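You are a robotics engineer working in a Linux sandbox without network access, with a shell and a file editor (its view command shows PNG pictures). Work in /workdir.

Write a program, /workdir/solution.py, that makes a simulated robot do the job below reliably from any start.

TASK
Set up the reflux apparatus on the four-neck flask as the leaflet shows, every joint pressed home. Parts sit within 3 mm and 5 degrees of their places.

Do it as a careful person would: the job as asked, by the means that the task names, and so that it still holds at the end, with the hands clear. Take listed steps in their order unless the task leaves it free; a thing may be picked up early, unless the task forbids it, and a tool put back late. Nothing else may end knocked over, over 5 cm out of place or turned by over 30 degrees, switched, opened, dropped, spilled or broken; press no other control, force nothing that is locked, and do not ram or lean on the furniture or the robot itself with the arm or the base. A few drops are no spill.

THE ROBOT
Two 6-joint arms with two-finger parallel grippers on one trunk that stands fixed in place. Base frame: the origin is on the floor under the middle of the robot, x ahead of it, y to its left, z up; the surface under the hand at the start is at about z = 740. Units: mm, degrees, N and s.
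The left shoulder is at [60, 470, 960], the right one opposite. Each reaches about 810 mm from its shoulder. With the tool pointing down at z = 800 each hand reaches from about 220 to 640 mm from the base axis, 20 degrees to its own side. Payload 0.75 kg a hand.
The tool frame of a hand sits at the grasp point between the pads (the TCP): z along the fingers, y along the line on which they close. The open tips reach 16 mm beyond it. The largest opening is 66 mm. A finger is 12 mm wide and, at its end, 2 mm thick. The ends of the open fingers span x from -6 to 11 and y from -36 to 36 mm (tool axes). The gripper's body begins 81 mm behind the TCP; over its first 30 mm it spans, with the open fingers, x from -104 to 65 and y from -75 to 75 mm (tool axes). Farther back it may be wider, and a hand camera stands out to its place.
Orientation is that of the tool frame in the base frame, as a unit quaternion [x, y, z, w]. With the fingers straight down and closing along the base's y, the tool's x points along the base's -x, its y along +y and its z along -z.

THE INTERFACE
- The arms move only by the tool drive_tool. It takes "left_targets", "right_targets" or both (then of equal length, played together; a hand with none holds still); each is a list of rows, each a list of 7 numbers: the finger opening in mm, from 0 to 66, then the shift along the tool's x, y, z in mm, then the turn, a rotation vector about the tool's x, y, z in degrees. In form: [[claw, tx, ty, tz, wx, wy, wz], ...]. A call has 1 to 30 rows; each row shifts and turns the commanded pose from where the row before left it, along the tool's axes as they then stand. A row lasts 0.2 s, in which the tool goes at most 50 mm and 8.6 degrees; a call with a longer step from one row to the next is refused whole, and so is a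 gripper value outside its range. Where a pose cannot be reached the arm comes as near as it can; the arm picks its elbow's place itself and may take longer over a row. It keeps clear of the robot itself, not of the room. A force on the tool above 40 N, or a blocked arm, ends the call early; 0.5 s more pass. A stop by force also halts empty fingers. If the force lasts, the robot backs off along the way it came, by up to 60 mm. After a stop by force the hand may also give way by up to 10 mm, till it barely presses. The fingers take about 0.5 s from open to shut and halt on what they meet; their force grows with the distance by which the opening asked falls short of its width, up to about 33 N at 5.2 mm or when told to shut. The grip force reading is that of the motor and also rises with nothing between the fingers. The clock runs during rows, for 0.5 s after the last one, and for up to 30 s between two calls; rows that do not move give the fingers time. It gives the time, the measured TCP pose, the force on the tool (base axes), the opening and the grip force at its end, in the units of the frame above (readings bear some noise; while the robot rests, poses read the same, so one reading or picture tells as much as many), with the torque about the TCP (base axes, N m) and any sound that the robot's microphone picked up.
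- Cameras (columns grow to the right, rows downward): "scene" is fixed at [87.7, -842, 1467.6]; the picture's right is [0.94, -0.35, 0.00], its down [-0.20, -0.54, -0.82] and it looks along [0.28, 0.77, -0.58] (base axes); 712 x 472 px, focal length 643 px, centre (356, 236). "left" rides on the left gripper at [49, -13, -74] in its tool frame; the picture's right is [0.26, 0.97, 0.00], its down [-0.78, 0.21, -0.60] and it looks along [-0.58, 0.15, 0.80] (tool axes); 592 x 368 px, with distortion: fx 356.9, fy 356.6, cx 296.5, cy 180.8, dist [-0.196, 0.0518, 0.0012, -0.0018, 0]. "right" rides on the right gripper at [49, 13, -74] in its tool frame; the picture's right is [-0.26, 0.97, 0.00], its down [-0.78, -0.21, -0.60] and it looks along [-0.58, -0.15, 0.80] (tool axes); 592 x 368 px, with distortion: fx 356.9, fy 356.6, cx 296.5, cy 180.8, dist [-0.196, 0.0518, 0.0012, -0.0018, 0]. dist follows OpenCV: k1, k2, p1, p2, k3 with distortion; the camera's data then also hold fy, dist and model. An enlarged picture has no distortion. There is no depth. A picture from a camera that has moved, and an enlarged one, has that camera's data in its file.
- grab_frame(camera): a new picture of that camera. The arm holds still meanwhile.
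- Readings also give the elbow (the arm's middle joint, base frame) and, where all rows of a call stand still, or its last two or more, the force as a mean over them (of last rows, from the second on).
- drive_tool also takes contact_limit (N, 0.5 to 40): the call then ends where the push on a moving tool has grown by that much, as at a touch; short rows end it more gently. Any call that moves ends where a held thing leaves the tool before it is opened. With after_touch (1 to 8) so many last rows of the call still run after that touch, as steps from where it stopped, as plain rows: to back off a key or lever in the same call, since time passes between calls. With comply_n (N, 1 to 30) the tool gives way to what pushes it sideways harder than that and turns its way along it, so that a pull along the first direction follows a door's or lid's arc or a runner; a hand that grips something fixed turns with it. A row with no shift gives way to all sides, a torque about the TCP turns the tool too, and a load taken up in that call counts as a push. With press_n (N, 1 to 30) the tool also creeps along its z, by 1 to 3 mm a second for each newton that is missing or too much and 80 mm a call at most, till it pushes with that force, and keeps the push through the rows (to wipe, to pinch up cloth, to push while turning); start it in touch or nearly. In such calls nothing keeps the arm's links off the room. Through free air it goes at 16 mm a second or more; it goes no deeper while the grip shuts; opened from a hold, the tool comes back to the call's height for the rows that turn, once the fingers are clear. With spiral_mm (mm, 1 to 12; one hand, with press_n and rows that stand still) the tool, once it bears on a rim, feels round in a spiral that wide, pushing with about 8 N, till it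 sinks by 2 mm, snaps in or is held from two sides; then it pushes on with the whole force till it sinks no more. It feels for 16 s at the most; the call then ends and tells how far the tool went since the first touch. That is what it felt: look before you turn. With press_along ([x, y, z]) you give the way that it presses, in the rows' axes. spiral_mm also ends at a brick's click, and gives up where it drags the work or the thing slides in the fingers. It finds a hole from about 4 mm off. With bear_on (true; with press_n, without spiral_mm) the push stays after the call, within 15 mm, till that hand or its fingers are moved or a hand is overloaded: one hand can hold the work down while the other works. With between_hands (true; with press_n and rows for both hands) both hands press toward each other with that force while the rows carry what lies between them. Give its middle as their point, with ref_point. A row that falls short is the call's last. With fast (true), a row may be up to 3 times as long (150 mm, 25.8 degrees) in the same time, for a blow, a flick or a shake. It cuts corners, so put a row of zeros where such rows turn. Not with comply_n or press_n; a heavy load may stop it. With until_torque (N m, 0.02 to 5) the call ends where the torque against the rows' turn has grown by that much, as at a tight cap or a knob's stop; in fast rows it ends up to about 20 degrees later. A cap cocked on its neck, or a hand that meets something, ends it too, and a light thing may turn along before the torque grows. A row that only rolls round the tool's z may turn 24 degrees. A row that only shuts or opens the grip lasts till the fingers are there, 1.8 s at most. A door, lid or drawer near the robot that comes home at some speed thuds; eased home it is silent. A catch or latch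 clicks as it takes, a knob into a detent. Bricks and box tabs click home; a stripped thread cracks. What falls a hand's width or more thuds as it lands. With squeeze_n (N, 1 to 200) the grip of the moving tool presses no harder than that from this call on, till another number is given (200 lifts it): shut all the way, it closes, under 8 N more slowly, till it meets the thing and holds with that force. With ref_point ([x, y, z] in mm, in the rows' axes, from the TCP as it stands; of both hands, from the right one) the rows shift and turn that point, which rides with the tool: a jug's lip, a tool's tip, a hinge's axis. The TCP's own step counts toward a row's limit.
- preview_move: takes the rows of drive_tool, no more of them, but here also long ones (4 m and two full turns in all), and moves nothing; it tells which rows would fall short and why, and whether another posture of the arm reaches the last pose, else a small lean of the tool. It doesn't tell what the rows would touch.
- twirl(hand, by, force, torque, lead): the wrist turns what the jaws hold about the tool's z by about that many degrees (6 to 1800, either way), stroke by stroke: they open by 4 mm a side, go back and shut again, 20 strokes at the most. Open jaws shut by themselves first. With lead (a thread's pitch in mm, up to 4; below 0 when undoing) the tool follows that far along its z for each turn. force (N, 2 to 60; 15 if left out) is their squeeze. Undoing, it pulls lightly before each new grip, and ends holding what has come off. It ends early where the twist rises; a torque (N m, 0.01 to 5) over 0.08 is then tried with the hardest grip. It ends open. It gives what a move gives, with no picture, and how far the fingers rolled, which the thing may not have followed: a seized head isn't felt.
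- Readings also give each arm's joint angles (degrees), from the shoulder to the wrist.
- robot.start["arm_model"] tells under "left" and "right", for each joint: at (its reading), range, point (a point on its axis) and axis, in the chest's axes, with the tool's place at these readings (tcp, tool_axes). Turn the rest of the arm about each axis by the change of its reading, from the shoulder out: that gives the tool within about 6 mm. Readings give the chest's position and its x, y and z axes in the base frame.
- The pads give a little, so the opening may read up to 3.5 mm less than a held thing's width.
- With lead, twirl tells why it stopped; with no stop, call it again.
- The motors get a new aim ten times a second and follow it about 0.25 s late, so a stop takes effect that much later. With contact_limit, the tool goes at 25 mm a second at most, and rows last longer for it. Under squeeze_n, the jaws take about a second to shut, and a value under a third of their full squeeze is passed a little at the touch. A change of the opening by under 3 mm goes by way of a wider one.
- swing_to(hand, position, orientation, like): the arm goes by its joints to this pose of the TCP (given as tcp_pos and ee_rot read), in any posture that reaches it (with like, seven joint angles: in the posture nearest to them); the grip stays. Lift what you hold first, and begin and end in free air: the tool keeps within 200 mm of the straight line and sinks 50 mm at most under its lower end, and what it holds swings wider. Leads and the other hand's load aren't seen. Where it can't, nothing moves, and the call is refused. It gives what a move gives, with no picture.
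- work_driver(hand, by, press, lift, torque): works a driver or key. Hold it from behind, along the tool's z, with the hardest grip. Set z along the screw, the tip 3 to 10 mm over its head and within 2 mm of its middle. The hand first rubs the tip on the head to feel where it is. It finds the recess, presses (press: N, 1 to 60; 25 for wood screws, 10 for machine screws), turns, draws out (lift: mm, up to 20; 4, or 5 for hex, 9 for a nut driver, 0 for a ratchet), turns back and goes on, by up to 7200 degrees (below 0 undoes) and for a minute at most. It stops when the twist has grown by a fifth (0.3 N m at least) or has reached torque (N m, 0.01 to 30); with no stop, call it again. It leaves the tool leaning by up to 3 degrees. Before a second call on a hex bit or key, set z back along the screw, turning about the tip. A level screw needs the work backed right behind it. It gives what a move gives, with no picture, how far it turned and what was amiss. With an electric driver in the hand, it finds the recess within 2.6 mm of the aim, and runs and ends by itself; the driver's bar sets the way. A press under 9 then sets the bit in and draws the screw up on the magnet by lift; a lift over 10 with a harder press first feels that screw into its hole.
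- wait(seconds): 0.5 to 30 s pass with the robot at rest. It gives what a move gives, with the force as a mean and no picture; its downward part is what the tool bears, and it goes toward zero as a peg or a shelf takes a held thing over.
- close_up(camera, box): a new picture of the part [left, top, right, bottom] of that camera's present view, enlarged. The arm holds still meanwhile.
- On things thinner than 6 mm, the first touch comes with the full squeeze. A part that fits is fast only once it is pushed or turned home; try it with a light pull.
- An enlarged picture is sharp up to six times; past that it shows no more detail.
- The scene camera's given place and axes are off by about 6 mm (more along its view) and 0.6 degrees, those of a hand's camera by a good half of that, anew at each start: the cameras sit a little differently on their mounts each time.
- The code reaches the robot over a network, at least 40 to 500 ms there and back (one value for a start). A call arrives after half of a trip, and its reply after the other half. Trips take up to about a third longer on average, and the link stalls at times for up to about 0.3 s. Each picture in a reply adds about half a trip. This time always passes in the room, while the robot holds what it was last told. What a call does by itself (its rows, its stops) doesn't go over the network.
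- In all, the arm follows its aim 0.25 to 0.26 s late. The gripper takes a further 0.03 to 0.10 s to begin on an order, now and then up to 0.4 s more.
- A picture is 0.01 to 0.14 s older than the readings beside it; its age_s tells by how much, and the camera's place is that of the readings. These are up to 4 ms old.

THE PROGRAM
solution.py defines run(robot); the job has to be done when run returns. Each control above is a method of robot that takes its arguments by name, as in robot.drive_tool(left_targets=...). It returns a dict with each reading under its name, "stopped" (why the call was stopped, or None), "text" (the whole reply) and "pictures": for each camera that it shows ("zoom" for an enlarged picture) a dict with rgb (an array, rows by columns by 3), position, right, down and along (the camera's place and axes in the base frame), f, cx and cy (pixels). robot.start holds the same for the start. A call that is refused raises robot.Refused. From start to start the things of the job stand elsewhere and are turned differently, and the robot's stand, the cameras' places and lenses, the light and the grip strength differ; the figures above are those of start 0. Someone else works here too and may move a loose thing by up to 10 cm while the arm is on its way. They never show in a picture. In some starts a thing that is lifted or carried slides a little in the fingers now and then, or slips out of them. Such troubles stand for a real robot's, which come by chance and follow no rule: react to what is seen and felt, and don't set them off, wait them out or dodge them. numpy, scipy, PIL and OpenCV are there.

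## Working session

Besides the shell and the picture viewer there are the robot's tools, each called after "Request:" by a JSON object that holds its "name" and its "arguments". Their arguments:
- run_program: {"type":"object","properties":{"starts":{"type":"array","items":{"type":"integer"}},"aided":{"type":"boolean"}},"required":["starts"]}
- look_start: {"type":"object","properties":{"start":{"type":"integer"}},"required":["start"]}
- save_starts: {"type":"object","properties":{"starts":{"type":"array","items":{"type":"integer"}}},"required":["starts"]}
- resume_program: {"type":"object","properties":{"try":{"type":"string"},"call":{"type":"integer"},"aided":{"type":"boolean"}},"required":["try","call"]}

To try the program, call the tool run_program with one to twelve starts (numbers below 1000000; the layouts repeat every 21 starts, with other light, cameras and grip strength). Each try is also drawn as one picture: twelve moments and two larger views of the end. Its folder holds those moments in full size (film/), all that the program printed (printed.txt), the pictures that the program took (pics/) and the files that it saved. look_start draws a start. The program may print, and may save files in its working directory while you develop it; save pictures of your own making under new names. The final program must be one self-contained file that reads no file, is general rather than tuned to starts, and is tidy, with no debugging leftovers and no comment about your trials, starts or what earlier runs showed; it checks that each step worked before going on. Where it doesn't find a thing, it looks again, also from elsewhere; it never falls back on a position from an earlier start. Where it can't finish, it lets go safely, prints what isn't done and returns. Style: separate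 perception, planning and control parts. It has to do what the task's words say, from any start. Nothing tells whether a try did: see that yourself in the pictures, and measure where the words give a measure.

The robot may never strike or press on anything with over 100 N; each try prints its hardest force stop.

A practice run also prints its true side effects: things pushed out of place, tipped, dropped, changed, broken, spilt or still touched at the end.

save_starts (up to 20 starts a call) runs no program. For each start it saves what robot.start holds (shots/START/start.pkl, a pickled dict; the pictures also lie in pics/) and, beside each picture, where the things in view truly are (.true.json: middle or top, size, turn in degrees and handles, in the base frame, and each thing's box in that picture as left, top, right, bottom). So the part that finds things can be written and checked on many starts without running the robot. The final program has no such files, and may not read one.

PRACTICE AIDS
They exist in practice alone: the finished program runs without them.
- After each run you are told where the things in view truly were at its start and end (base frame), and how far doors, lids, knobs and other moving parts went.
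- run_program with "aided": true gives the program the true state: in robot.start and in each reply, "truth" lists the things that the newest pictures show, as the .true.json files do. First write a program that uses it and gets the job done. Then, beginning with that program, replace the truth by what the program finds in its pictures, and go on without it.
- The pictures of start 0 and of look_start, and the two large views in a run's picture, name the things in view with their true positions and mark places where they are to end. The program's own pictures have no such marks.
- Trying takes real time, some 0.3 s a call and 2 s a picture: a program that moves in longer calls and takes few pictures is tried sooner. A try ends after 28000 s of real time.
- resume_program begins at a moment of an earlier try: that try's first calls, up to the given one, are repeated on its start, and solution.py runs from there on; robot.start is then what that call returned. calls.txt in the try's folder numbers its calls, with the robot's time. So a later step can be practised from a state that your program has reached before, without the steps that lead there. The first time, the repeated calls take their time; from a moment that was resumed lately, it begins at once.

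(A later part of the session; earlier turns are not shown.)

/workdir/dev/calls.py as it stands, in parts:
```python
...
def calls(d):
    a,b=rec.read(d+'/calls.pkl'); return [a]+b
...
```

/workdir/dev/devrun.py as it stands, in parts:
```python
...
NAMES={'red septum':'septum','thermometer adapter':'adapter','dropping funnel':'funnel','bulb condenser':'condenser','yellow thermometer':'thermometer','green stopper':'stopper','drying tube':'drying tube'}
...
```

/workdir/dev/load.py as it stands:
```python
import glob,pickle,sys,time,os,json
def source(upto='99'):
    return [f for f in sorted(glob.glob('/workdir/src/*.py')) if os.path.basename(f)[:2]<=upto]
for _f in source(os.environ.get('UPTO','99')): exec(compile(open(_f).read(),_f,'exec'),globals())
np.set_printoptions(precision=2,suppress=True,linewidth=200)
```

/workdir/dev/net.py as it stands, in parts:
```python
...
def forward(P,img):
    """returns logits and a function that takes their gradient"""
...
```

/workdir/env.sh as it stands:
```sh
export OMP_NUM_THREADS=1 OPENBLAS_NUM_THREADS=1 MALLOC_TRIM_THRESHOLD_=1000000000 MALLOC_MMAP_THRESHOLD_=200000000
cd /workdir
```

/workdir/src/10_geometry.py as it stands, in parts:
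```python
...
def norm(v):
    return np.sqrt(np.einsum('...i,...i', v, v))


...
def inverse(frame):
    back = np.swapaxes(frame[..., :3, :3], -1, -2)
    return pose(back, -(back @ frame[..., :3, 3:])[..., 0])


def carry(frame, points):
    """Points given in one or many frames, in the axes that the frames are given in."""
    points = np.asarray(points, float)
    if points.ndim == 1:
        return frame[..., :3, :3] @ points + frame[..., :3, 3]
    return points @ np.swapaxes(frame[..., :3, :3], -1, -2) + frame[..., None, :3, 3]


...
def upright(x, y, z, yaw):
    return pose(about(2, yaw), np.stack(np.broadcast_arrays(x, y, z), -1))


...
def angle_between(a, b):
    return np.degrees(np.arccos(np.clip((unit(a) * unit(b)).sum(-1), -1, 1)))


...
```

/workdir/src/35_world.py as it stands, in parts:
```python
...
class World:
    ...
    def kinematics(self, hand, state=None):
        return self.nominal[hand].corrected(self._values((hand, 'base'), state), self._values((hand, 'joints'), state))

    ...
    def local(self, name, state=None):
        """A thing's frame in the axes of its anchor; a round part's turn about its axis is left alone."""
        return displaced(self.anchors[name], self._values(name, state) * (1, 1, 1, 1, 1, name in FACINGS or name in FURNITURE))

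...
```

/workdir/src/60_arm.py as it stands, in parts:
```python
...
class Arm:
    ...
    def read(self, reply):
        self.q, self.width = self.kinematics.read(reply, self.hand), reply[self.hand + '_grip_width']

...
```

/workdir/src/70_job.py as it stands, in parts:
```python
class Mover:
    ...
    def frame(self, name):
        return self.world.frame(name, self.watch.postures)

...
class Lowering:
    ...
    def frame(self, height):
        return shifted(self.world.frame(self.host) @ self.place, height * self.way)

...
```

```bash
cd /workdir && . env.sh && cat dev/calls.py | cut -c1-200; cat src/20_kinematics.py | sed -n 1,86p; python3 dev/look.py 028_start2029 19 28
```

```text
"""python3 dev/calls.py run first last: joint moves asked and got"""
import sys; sys.path.insert(0,'/workdir/dev')
from look import *
def calls(d):
    a,b=rec.read(d+'/calls.pkl'); return [a]+b
if __name__=='__main__':
    d=glob.glob('/workdir/runs/'+sys.argv[1]+'*')[0]; w,V=read(d); last=None
    for c in calls(d):
        if c['name']!='drive_tool': continue
        h=[k for k in c['kw'] if 'targets' in k][0][:-8]; K=w.nominal[h]; q=K.read(c['r'],h); W=c['want']
        if int(sys.argv[2])<=c['n']<=int(sys.argv[3]):
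            if W: print(c['n'],h[0],'ask',W['path'][-1]-W['q0'],'miss',q-W['path'][-1],'side',W['side'].astype(int),'mm',gap(K.forward(W['path'][-1]),K.forward(q))[:3].round(1),'F',np.round(c['r'][h+'
            else: print(c['n'],h[0],'grip',c['kw'][h+'_targets'][0][0],c['r'][h+'_grip_width'],'moved',q-last,'F',np.round(c['r'][h+'_ft_force']))
        last=q
def stated_tool(reply, hand):
    return pose(Rotation.from_quat(reply[hand + '_ee_rot']).as_matrix(), reply[hand + '_tcp_pos'])


class Kinematics:
    """One arm's geometry. A posture is six joint readings in degrees, signed as on the right arm."""

    def __init__(self, start, hand):
        model = start['arm_model'][hand]
        chest = pose(np.transpose(start['chest axes']), start['chest position'])
        used = [0, 1, 3, 4, 5, 6]
        self.signs = np.array([-1, 1, 1, -1, 1, -1]) if hand == 'left' else np.ones(6)
        points = carry(chest, np.array(model['point'])[used])
        self.shoulder, elbow, wrist = points[1], points[2], points[4]
        self.upper, self.fore = norm(elbow - self.shoulder), norm(wrist - elbow)
        self.hand = norm(carry(chest, model['tcp']) - wrist)
        self.crank = np.degrees(np.arctan2(60, 300))
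        self.low, self.high = np.array(model['range'], float)[used].T
        self.base, self.offset = pose(place=self.shoulder), np.zeros(6)

    def corrected(self, base_error, offset):
        """The same arm with its base displaced and its joints' readings off by so much."""
        other = copy.copy(self)
        other.base, other.offset = displaced(self.base, base_error), offset
        return other

    def read(self, reply, hand):
        """The posture in a reply, made finer by the tool's pose."""
        coarse = np.array(reply[hand + '_joint angles'])[[0, 1, 3, 4, 5, 6]] * self.signs
        fine = self.nearest(stated_tool(reply, hand), coarse)
        return fine if np.abs(fine - coarse).max() < 0.6 else coarse

    def chain(self, q):
        """The elbow's and the wrist's places and the tool's pose."""
        q = q + self.offset
        waist = self.base[..., :3, :3] @ about(2, q[..., 0])
        elbow = self.base[..., :3, 3] + self.upper * (waist @ about(1, q[..., 1] + self.crank))[..., 2]
        forearm = waist @ about(1, q[..., 1] + q[..., 2])
        wrist = elbow + self.fore * forearm[..., 2]
        tool = forearm @ about(2, q[..., 3]) @ about(1, q[..., 4]) @ about(2, q[..., 5])
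        return elbow, wrist, pose(tool, wrist + self.hand * tool[..., 2])

    def forward(self, q):
        return self.chain(q)[2]

    def postures(self, tool):
        """Both wrist postures for tool poses, shape (..., 2, 6); NaN out of reach."""
        tool = inverse(self.base) @ tool
        reach = tool[..., :3, 3] - self.hand * tool[..., :3, 2]
        span = norm(reach)
        with np.errstate(invalid='ignore'):
            lift = np.arccos((self.upper ** 2 + span ** 2 - self.fore ** 2) / (2 * self.upper * span))
            bend = np.arccos((span ** 2 - self.upper ** 2 - self.fore ** 2) / (2 * self.upper * self.fore))
        q0 = heading(reach)
        q1 = np.degrees(np.arctan2(norm(reach[..., :2]), reach[..., 2]) - lift) - self.crank
        q2 = np.degrees(bend) + self.crank
        rest = np.swapaxes(about(2, q0) @ about(1, q1 + q2), -1, -2) @ tool[..., :3, :3]
        q3 = heading(rest[..., 2])
        q4 = np.degrees(np.arctan2(norm(rest[..., :2, 2]), rest[..., 2, 2]))
        q5 = np.degrees(np.arctan2(rest[..., 2, 1], -rest[..., 2, 0]))
        both = [np.stack([q0, q1, q2, q3, q4, q5], -1), np.stack([q0, q1, q2, q3 + 180, -q4, q5 + 180], -1)]
        return wrapped(np.stack(both, -2) - self.offset)

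    def nearest(self, tool, q):
        """The postures for tool poses that continue q, whatever the joints' ranges."""
        q = np.asarray(q, float)[..., None, :]
        options = q + wrapped(self.postures(tool) - q)
        second = norm(options[..., 1, :] - q[..., 0, :]) < norm(options[..., 0, :] - q[..., 0, :])
        return np.where(second[..., None], options[..., 1, :], options[..., 0, :])

    def room(self, q):
        """Degrees left to the nearest end of a joint's range; negative out of reach."""
        stretch = np.array([0, 0, 22, 0, 0, 0])
        return np.nan_to_num(np.minimum(q - self.low - stretch, self.high - q).min(-1), nan=-99)

    def loads(self, q):
        """Torques of the arm's own weight on its joints, in N m."""
        elbow, wrist, tool = self.chain(q)
        side = about(2, q[..., 0])[..., 1]
        pitch = (tool[..., :3, :3] @ about(2, -q[..., 5]))[..., 1]
        axes = [UP, side, side, unit(wrist - elbow), pitch, tool[..., :3, 2]]
        pivots = [self.shoulder, self.shoulder, elbow, wrist, wrist, wrist]
        links = [(1, 0.8, (self.shoulder + elbow) / 2), (2, 0.7, (elbow + wrist) / 2),
                 (5, 0.9, carry(tool, (-15, 0, -100)))]
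        return np.stack([sum(mass * (np.cross(middle - pivots[j], -0.0098 * UP) * axes[j]).sum(-1)
                             for last, mass, middle in links if j <= last) for j in range(6)], -1)
```

View /workdir/tmp/v.png

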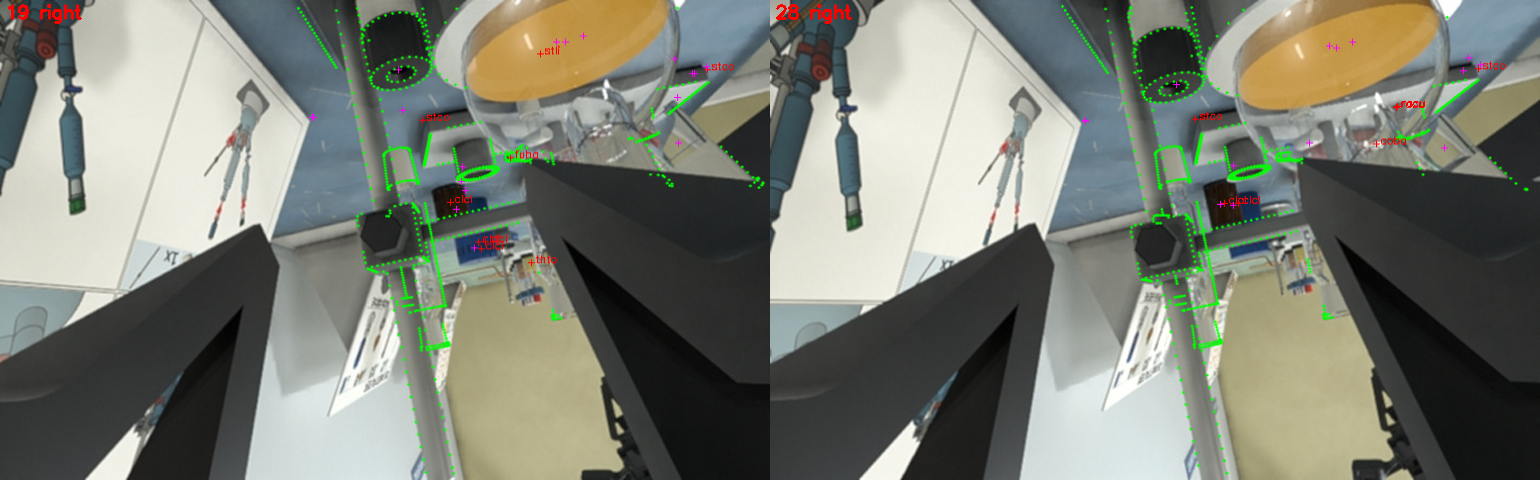

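```bash
cd /workdir && . env.sh && grep -h 'out of reach\|did not get' runs/02[678]_*/log.txt | cut -c1-230; python3 - <<'E'
import sys; sys.path.insert(0,'/workdir/dev')
from calls import *
for r in('2029','2028'):
    d='runs/028_start'+r; w,V=read(d); ns=[int(l.split()[0]) for l in open(d+'/log.txt') if 'did not get' in l]
    for c in calls(d):
        if c['n'] in ns:
            W=c['want']; h=W['hand']; K=w.nominal[h]; print(r,c['n'],h,len(c['kw'][h+'_targets']),K.low,K.high); print(np.r_[[W['q0']],W['path']].round(0).astype(int)); print('got',K.read(c['r'],h).round())
E
```

```text
 722 1331 287   # drive_tool None ["right hand out of reach, approached as far as the arm can: row 12 (row 12: the arm can't take that pose from this posture; short by 11.0 mm and 4.0 degrees)"]
 722 1331 287   !! the right arm did not get where it was sent
  17   40   3    # drive_tool None ["right hand out of reach, approached as far as the arm can: row 6 (row 6: the arm would meet the robot's body; short by 4.0 mm and 3.0 degrees)"]
 232  499  68   # drive_tool None ['right hand out of reach, approached as far as the arm can: row 19 (row 19: the arm is stretched; short by 22.0 mm and 4.0 degrees)']
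 232  499  68   !! the right arm did not get where it was sent
 333  689 207    # drive_tool None ["right hand out of reach, approached as far as the arm can: row 8 (row 8: the arm can't take that pose from this posture; short by 23.0 mm and 4.0 degrees)"]
 333  689 207    !! the right arm did not get where it was sent
  28   76  25     # drive_tool None ["right hand out of reach, approached as far as the arm can: row 10 (row 10: the arm can't take that pose from this posture; short by 32.0 mm and 4.0 degrees)"]
  28   76  25     !! the right arm did not get where it was sent
2029 28 right 21 [-175. -104.    2. -175. -105. -175.] [175.  70. 178. 175. 126. 175.]
[[  47    2  122   -7   38   31]
 [  47    1  122   -8   37   31]
 [  47    1  121  -10   35   31]
 [  46    0  121  -13   32   31]
 [  45   -1  121  -17   27   30]
 [  45   -3  120  -21   23   30]
 [  44   -4  120  -25   19   30]
 [  42   -3  120  -28   14   31]
 [  39    0  122  -30    8   35]
 [  35    4  124  -33    2   38]
 [  31    7  126  -35   -4   42]
 [  27   11  128  -38  -11   46]
 [  23   15  130  -41  -17   50]
 [  20   17  130  -49  -23   50]
 [  16   19  129  -57  -28   51]
 [  13   21  129  -65  -34   51]
 [  10   23  129  -72  -40   51]
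 [   7   25  129  -80  -45   51]
 [   4   27  129  -88  -51   51]
 [   1   29  129  -94  -55   51]
 [   0   30  129  -98  -58   51]
 [  -1   30  129 -100  -59   51]]
got [ 34.   4. 125. -24.   1.  30.]
2028 333 right 25 [-175. -104.    2. -175. -105. -175.] [175.  70. 178. 175. 126. 175.]
[[ 36  -6  87 -18  19 109]
 [ 36  -7  87 -16  17 107]
 [ 36  -7  86 -17  16 108]
 [ 36  -8  85 -17  14 108]
 [ 36  -9  83 -18  11 108]
 [ 36 -10  81 -19   7 108]
 [ 37 -11  80 -20   4 109]
 [ 37 -12  78 -20   2 109]
 [ 37 -13  77 -21  -1 109]
 [ 37 -14  75 -22  -4 109]
 [ 37 -15  73 -23  -7 110]
 [ 37 -16  72 -24 -10 110]
 [ 37 -17  70 -24 -13 110]
 [ 38 -17  70 -24 -13 110]
 [ 40 -16  71 -23 -10 108]
 [ 41 -14  72 -22  -7 106]
 [ 43 -13  73 -21  -4 104]
 [ 44 -11  73 -21  -1 102]
 [ 46 -10  74 -20   2 100]
 [ 47  -8  75 -19   5  99]
 [ 49  -7  76 -18   8  97]
 [ 51  -6  77 -17  11  95]
 [ 52  -4  78 -16  14  93]
 [ 53  -3  79 -15  17  92]
 [ 54  -2  79 -15  18  91]
 [ 54  -2  79 -15  19  90]]
got [ 37. -12.  77. -12.   0. 100.]
```

```bash
cd /workdir && . env.sh && cat > tmp/slides.py <<'E'
import sys; sys.path.insert(0,'/workdir/dev')
from look import *
from devrun import NAMES,centre
for d in sys.argv[1:]:
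    w,V=read(d); last={}; o=[]
    for v in V:
        for k,x in v['world'].items(): setattr(w,k,copy.copy(x))
        if 'stand' not in w.anchors: continue
        S=w.frame('stand'); G=S@inverse(upright(*np.round(S[:2,3]/50)*50,740,0))
        for n in list(last):
            if w.holders.get(n)!=last[n][0]: del last[n]
        for t in v['truth'] or []:
            n=NAMES.get(t['name']); h=w.holders.get(n)
            if not h: continue
            T=w.kinematics(h).forward(v['postures'][h]); c=carry(inverse(T),carry(G,t['centre'])); L=w.local(n); H=inverse(L)
            if n in last:
                s=c-last[n][1]; a=angle_between(L[:3,2],last[n][2][:3,2]); dh=(H[2,3]+7*H[2,2])-(lambda H:H[2,3]+7*H[2,2])(inverse(last[n][2]))
                if norm(s)>3 or a>4: o.append('%s v%d true%s est dh%.0f turn%.0f h%.0f w%.1f'%(n[:4],v['i'],s.round().astype(int).tolist(),dh,a,H[2,3]+7*H[2,2],v['openings'][h]))
            last[n]=(h,c,L)
    print(d[-4:],' | '.join(o))
E
python3 tmp/slides.py runs/02[678]_*; cat tmp/d.log
```

```text
1011 
1013 
2016 
2017 
2018 cond v68 true[3, 0, 3] est dh1 turn2 h112 w32.6 | funn v92 true[-1, -1, -3] est dh1 turn1 h104 w30.3 | stop v234 true[-13, 0, -5] est dh0 turn0 h41 w24.0 | stop v237 true[0, 1, 0] est dh-8 turn38 h33 w24.0 | stop v238 true[2, -1, 1] est dh8 turn15 h41 w24.0 | stop v240 true[0, -1, 0] est dh-4 turn5 h37 w24.0 | stop v241 true[0, -1, 0] est dh-0 turn4 h36 w24.0 | stop v248 true[0, 0, -1] est dh0 turn5 h36 w24.0 | stop v249 true[0, 0, 0] est dh0 turn5 h36 w24.0 | stop v252 true[0, 0, 1] est dh-1 turn5 h35 w24.0 | stop v253 true[0, 0, 0] est dh0 turn5 h35 w24.0
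2019 adap v26 true[1, -2, 2] est dh0 turn0 h44 w22.5 | stop v77 true[2, -1, 4] est dh3 turn1 h41 w24.0
2020 cond v41 true[0, 0, -3] est dh-1 turn3 h175 w20.9 | funn v54 true[3, -1, 6] est dh2 turn5 h171 w23.5 | funn v56 true[0, 0, -1] est dh-2 turn5 h169 w23.5 | funn v57 true[0, 1, 1] est dh1 turn4 h170 w23.5 | ther v102 true[-3, -2, 3] est dh1 turn1 h165 w5.4
2021 
2022 stop v73 true[-1, 0, 1] est dh2 turn14 h44 w23.4 | stop v75 true[0, -1, -1] est dh-2 turn14 h42 w23.4
2023 cond v56 true[4, 0, 7] est dh-2 turn1 h84 w32.8 | dryi v85 true[1, 0, 5] est dh6 turn1 h64 w25.5
2024 
2025 dryi v65 true[-2, 0, 2] est dh0 turn0 h75 w25.8
2026 funn v67 true[-6, 2, 3] est dh1 turn6 h169 w23.2 | dryi v86 true[-1, 1, 3] est dh-0 turn0 h58 w25.5
2027 
2028 adap v26 true[12, -1, 8] est dh0 turn0 h57 w22.1 | adap v28 true[-2, 1, -1] est dh12 turn12 h69 w22.1
2029 
2030 cond v54 true[-1, -2, 2] est dh-0 turn0 h97 w33.0 | dryi v74 true[-3, 0, -1] est dh2 turn0 h57 w25.5 | stop v89 true[1, 0, 0] est dh1 turn4 h41 w23.5
2031 
2032 stop v77 true[6, 0, 5] est dh4 turn3 h43 w24.0
2033 dryi v62 true[1, 1, -1] est dh-1 turn7 h54 w25.1 | dryi v63 true[-1, -1, 0] est dh1 turn6 h56 w25.1
2034 cond v56 true[1, -3, 1] est dh-2 turn0 h109 w32.2
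3957 100
```

```bash
cd /workdir && L(){ sed 's/ gauge.*//' runs/028_start$1/log.txt | grep -v look_at | cut -c6-230; }; L 2025 | grep -B6 -A9 'caught'; echo; for r in 2025 2030 2027; do L $r | grep -B4 -A4 '!! .*drying'; echo; done; L 2034 | grep -B8 -A8 '!! .*stopper';  L 2034 | grep -B6 -A1 '!! .*septum'
```

```text
 280  56    width 33.0 of 34.0
 282  58    track condenser True v39,40 5/0/0 94:0.73; 7/7/0 234:0.82; cond[-1, 1, 0]
 282  58  put condenser <r h109 a-40 o60 m8.2 stan [452, -3, 866] q[41, 34, 64, -147, -60, -62]>
 300  59     track condenser True v41,42 5/0/0 92:0.91; 0/0/0 0:0.50; cond[0, 0, 0]
 309  61     track condenser True v41,42,43 5/0/0 92:0.90; 0/0/0 0:0.50; 4/0/0 117:0.67; cond[0, 0, 0]
 309  61    aim sd 0.58 change [-0.1  0.4  0.4  0.3 -0.  -0.1]
 322  61   !! the condenser caught on its way in
 322  61  descend 44:1.2/1.3 39:-1.0/0.2 36:-3.0/1.0 34:-0.4/0.9 31:4.7/1.2 29:-0.4/0.6 27:5.7/1.0 F [-2.  0.  1.] [-4. -6. -3.]
 322  61  put condenser <r h109 a-40 o60 m8.6 stan [452, -3, 866] q[41, 34, 64, -146, -59, -62]>
 328  62     track condenser True v44,45 5/0/0 92:0.91; 0/0/0 0:0.50; cond[0, 0, 0]
 336  64     track condenser True v44,45,46 5/0/0 93:0.92; 0/0/0 0:0.50; 4/0/0 117:0.75; cond[0, 0, 1]
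 336  64    aim sd 0.56 change [ 0.  -0.  -0.6 -0.  -0.1  0.7]
 362  65    # drive_tool None ['heard: snap']
 362  65   descend 44:4.9/0.7 39:0.0/0.4 36:2.1/1.7 33:-1.0/1.3 31:2.9/1.8 29:3.9/2.3 26:1.2/1.3 24:2.8/1.6 19:5.3/2.2 14:3.3/1.6 9:3.5/1.3 4:2.6/1.9 2:1.2/1.1 0:3.1/1.5 -2:3.8/1.5 -3:5.1/3.0 -4:5.4/2.6 F [-2.  0. -0.] [4. 2.
 383  68   over v47,48,49 adap 0.2/0.1 sept 0.2/0.0 cond 0.0/0.0
 383  69  pick funnel <l h127 a20 o58 m18.4 stan [593, 298, 741] q[-13, 37, 72, -15, 60, 53]>

 493  82    track drying tube True v62,63 4/2/0 64:0.89; 3/3/0 80:0.80; dryi[-3, -1, 1]
 493  82  put drying tube <r h73 a-55 o53 m8.4 cond [452, -2, 1029] q[63, 25, 61, -46, 58, -121]>
 501  84     track drying tube True v64,65 4/1/0 68:0.82; 2/0/1 52:0.64; dryi[0, 0, 2]
 511  86     track drying tube False v64,65,66 4/1/0 64:0.73; 2/0/1 51:0.42; 3/1/0 68:0.53; dryi[0, 0, 2]
 511  86    !! the views of the drying tube do not agree
 511  86  put drying tube <r h73 a-55 o53 m8.6 cond [452, -2, 1029] q[63, 25, 61, -46, 58, -121]>
 519  87     track drying tube True v67,68 4/1/0 67:0.84; 2/0/1 53:0.75; dryi[0, -1, 0]
 526  88     track drying tube True v67,68,69 4/1/0 67:0.83; 2/0/1 52:0.76; 3/1/0 73:0.43; dryi[0, 0, 0]
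 526  88    aim sd 0.57 change [-0.1 -0.2  1.6  0.2 -0.1  0.2]

 458 117    track drying tube True v72,73 4/2/1 66:0.76; 3/1/0 70:0.74; dryi[-3, 0, 0]
 458 117  put drying tube <r h56 a-117 o52 m8.2 cond [401, -50, 1030] q[71, 32, 96, -122, 91, -46]>
 474 118     track drying tube True v74,75 4/0/0 63:0.74; 4/2/0 80:0.59; dryi[-2, 0, 2]
 480 119     track drying tube False v74,75,76 4/0/0 66:0.46; 3/2/0 80:0.32; 4/0/1 76:0.25; dryi[-2, -1, 3]
 480 119    !! the views of the drying tube do not agree
 480 119  put drying tube <r h56 a-117 o52 m8.6 cond [401, -50, 1030] q[71, 32, 96, -122, 91, -46]>
 486 120     track drying tube False v77,78 4/0/0 66:0.41; 4/2/0 79:0.32; dryi[-2, 0, 4]
 492 121     track drying tube True v77,78,79 4/0/0 64:0.43; 4/2/0 83:0.71; 3/2/0 77:0.51; dryi[-1, 0, 2]
 495 122     track drying tube True v77,78,79,80 4/0/0 65:0.40; 4/2/0 83:0.69; 3/2/0 77:0.47; 4/1/0 76:0.47; dryi[-1, -1, 2]

 415  80  put drying tube <r h59 a-40 o52 m8.5 cond [453, -99, 1030] q[56, 24, 60, -36, 82, -113]>
 426  82     track drying tube False v61,62 4/0/2 37:0.89; 3/0/0 73:0.82; dryi[-1, 0, 0]
 434  84     track drying tube False v61,62,63 4/0/2 37:0.89; 3/0/0 73:0.82; 3/0/0 68:0.39; dryi[0, -1, 1]
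 438  87     track drying tube False v61,62,63,64 4/0/2 37:0.89; 3/0/0 73:0.82; 3/0/0 68:0.39; 4/0/0 70:0.57; dryi[-1, -1, 0]
 438  87    !! the drying tube has shifted in the fingers
 438  87  put drying tube <r h59 a-40 o52 m8.6 cond [453, -99, 1030] q[56, 24, 60, -36, 82, -113]>
 447  88     track drying tube True v65,66 4/0/0 37:0.89; 3/0/0 73:0.81; dryi[0, 0, 1]
 456  89     track drying tube True v65,66,67 4/0/0 37:0.89; 3/0/0 73:0.81; 2/0/0 58:0.67; dryi[0, 0, 0]
 459  91     track drying tube True v65,66,67,68 4/0/0 37:0.89; 3/0/0 73:0.80; 2/0/0 58:0.59; 2/0/1 61:0.64; dryi[-1, 0, 0]

 580 130    width 24.7 of 25.2
 582 131    track stopper True v85,86 3/0/0 76:0.74; 2/1/0 41:0.73; stop[-1, 0, 0]
 582 131  put stopper <l h38 a56 o52 m8.2 funn [452, 113, 999] q[-55, 10, 98, 57, 48, -116]>
 588 132     track stopper True v87,88 3/0/0 76:0.76; 1/0/0 45:0.84; stop[0, 0, 1]
 593 133     track stopper True v87,88,89 3/0/0 76:0.78; 1/0/0 44:0.81; 2/0/0 91:0.65; stop[0, 0, 1]
 599 134     track stopper True v87,88,89,90 3/0/0 77:0.79; 1/0/0 42:0.81; 2/0/0 91:0.65; 1/0/0 65:0.85; stop[0, 0, 1]
 599 134    aim sd 0.67 change [ 0.4  0.1 -0.2 -0.2  0.6 -0.3]
 619 134   descend 38:-1.5/2.5 33:-0.0/1.2 30:0.5/0.3 28:0.3/1.1 25:0.2/1.7 23:1.4/1.4 20:0.0/0.9 18:0.7/0.9 13:0.9/0.9 9:1.6/1.4 4:1.5/1.0 2:1.6/1.2 0:2.7/1.3 -2:4.0/1.4 -3:5.2/1.3 -4:6.6/1.4 -6:8.0/1.6 -8:9.4/1.5 -9:11.0/1.
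 624 134   !! the stopper did not snap home
 635 136   over v91,92,93 adap 0.2/0.1 sept 0.2/0.0 cond 0.2/0.1 funn 0.1/0.1 dryi 0.1/0.0 stop 2.2/1.2
 635 138   in_the_way None
 635 139  press stopper <l h39 a0 o51 m18.5 stan [452, 113, 1001] q[-33, 20, 70, -23, 75, 0]>
 646 139     track stopper True v94 3/3/0 54:0.82; stop[0, 0, 0]
 649 140     track stopper True v95 2/2/1 54:0.82; stop[0, 0, 0]
 655 140    close [-0.  0. 46.] [ 0.  -0.3 46.8] [ 0.2 -0.1 46.3]
 655 140    width 24.6 of 25.2
 656 140    # drive_tool None ['heard: snap']
 222  76    # drive_tool None ['heard: snap']
 222  76   descend 38:1.3/2.1 33:-0.6/1.3 30:-1.1/2.3 28:0.7/0.9 25:-1.1/2.7 23:0.8/1.0 21:-0.2/0.3 18:0.2/1.0 13:-1.2/1.6 9:-0.3/1.3 4:-0.8/1.0 2:1.6/0.5 0:0.7/0.4 -2:1.8/0.9 -3:2.6/0.4 F [-1.  1.  0.] [-7. -8.  4.]
 235  78   over v34,35,36 adap 0.0/0.0
 235  80  pick septum <r h40 a20 o51 m18.1 stan [518, -244, 738] q[29, 38, 90, -10, 40, 11]>
 245  80     track septum True v37 3/3/0 69:0.73; sept[0, 0, -2]
 248  81     track septum True v38 3/2/1 70:0.87; sept[0, 0, -1]
 248  81    !! things near the septum are not where they had been
 253  83   over v39,40,41 adap 0.1/0.0
```

```bash
cd /workdir && . ./env.sh && cat tmp/d.log | tail -20 && wc -l src/* && ps aux | grep train.py | head -3
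```

```text
3957 100
    14 src/00_head.py
   166 src/10_geometry.py
   189 src/15_shapes.py
    86 src/20_kinematics.py
    53 src/22_body.py
   134 src/30_pictures.py
   115 src/32_marks.py
   257 src/35_world.py
    97 src/37_search.py
    95 src/38_watch.py
   114 src/40_space.py
   146 src/45_grasps.py
   362 src/47_planner.py
   155 src/60_arm.py
   509 src/70_job.py
  2133 src/95_network.py
  4625 total
agent     8314  0.0  0.0   4324  2644 ?        S    01:15   0:00 grep train.py
```

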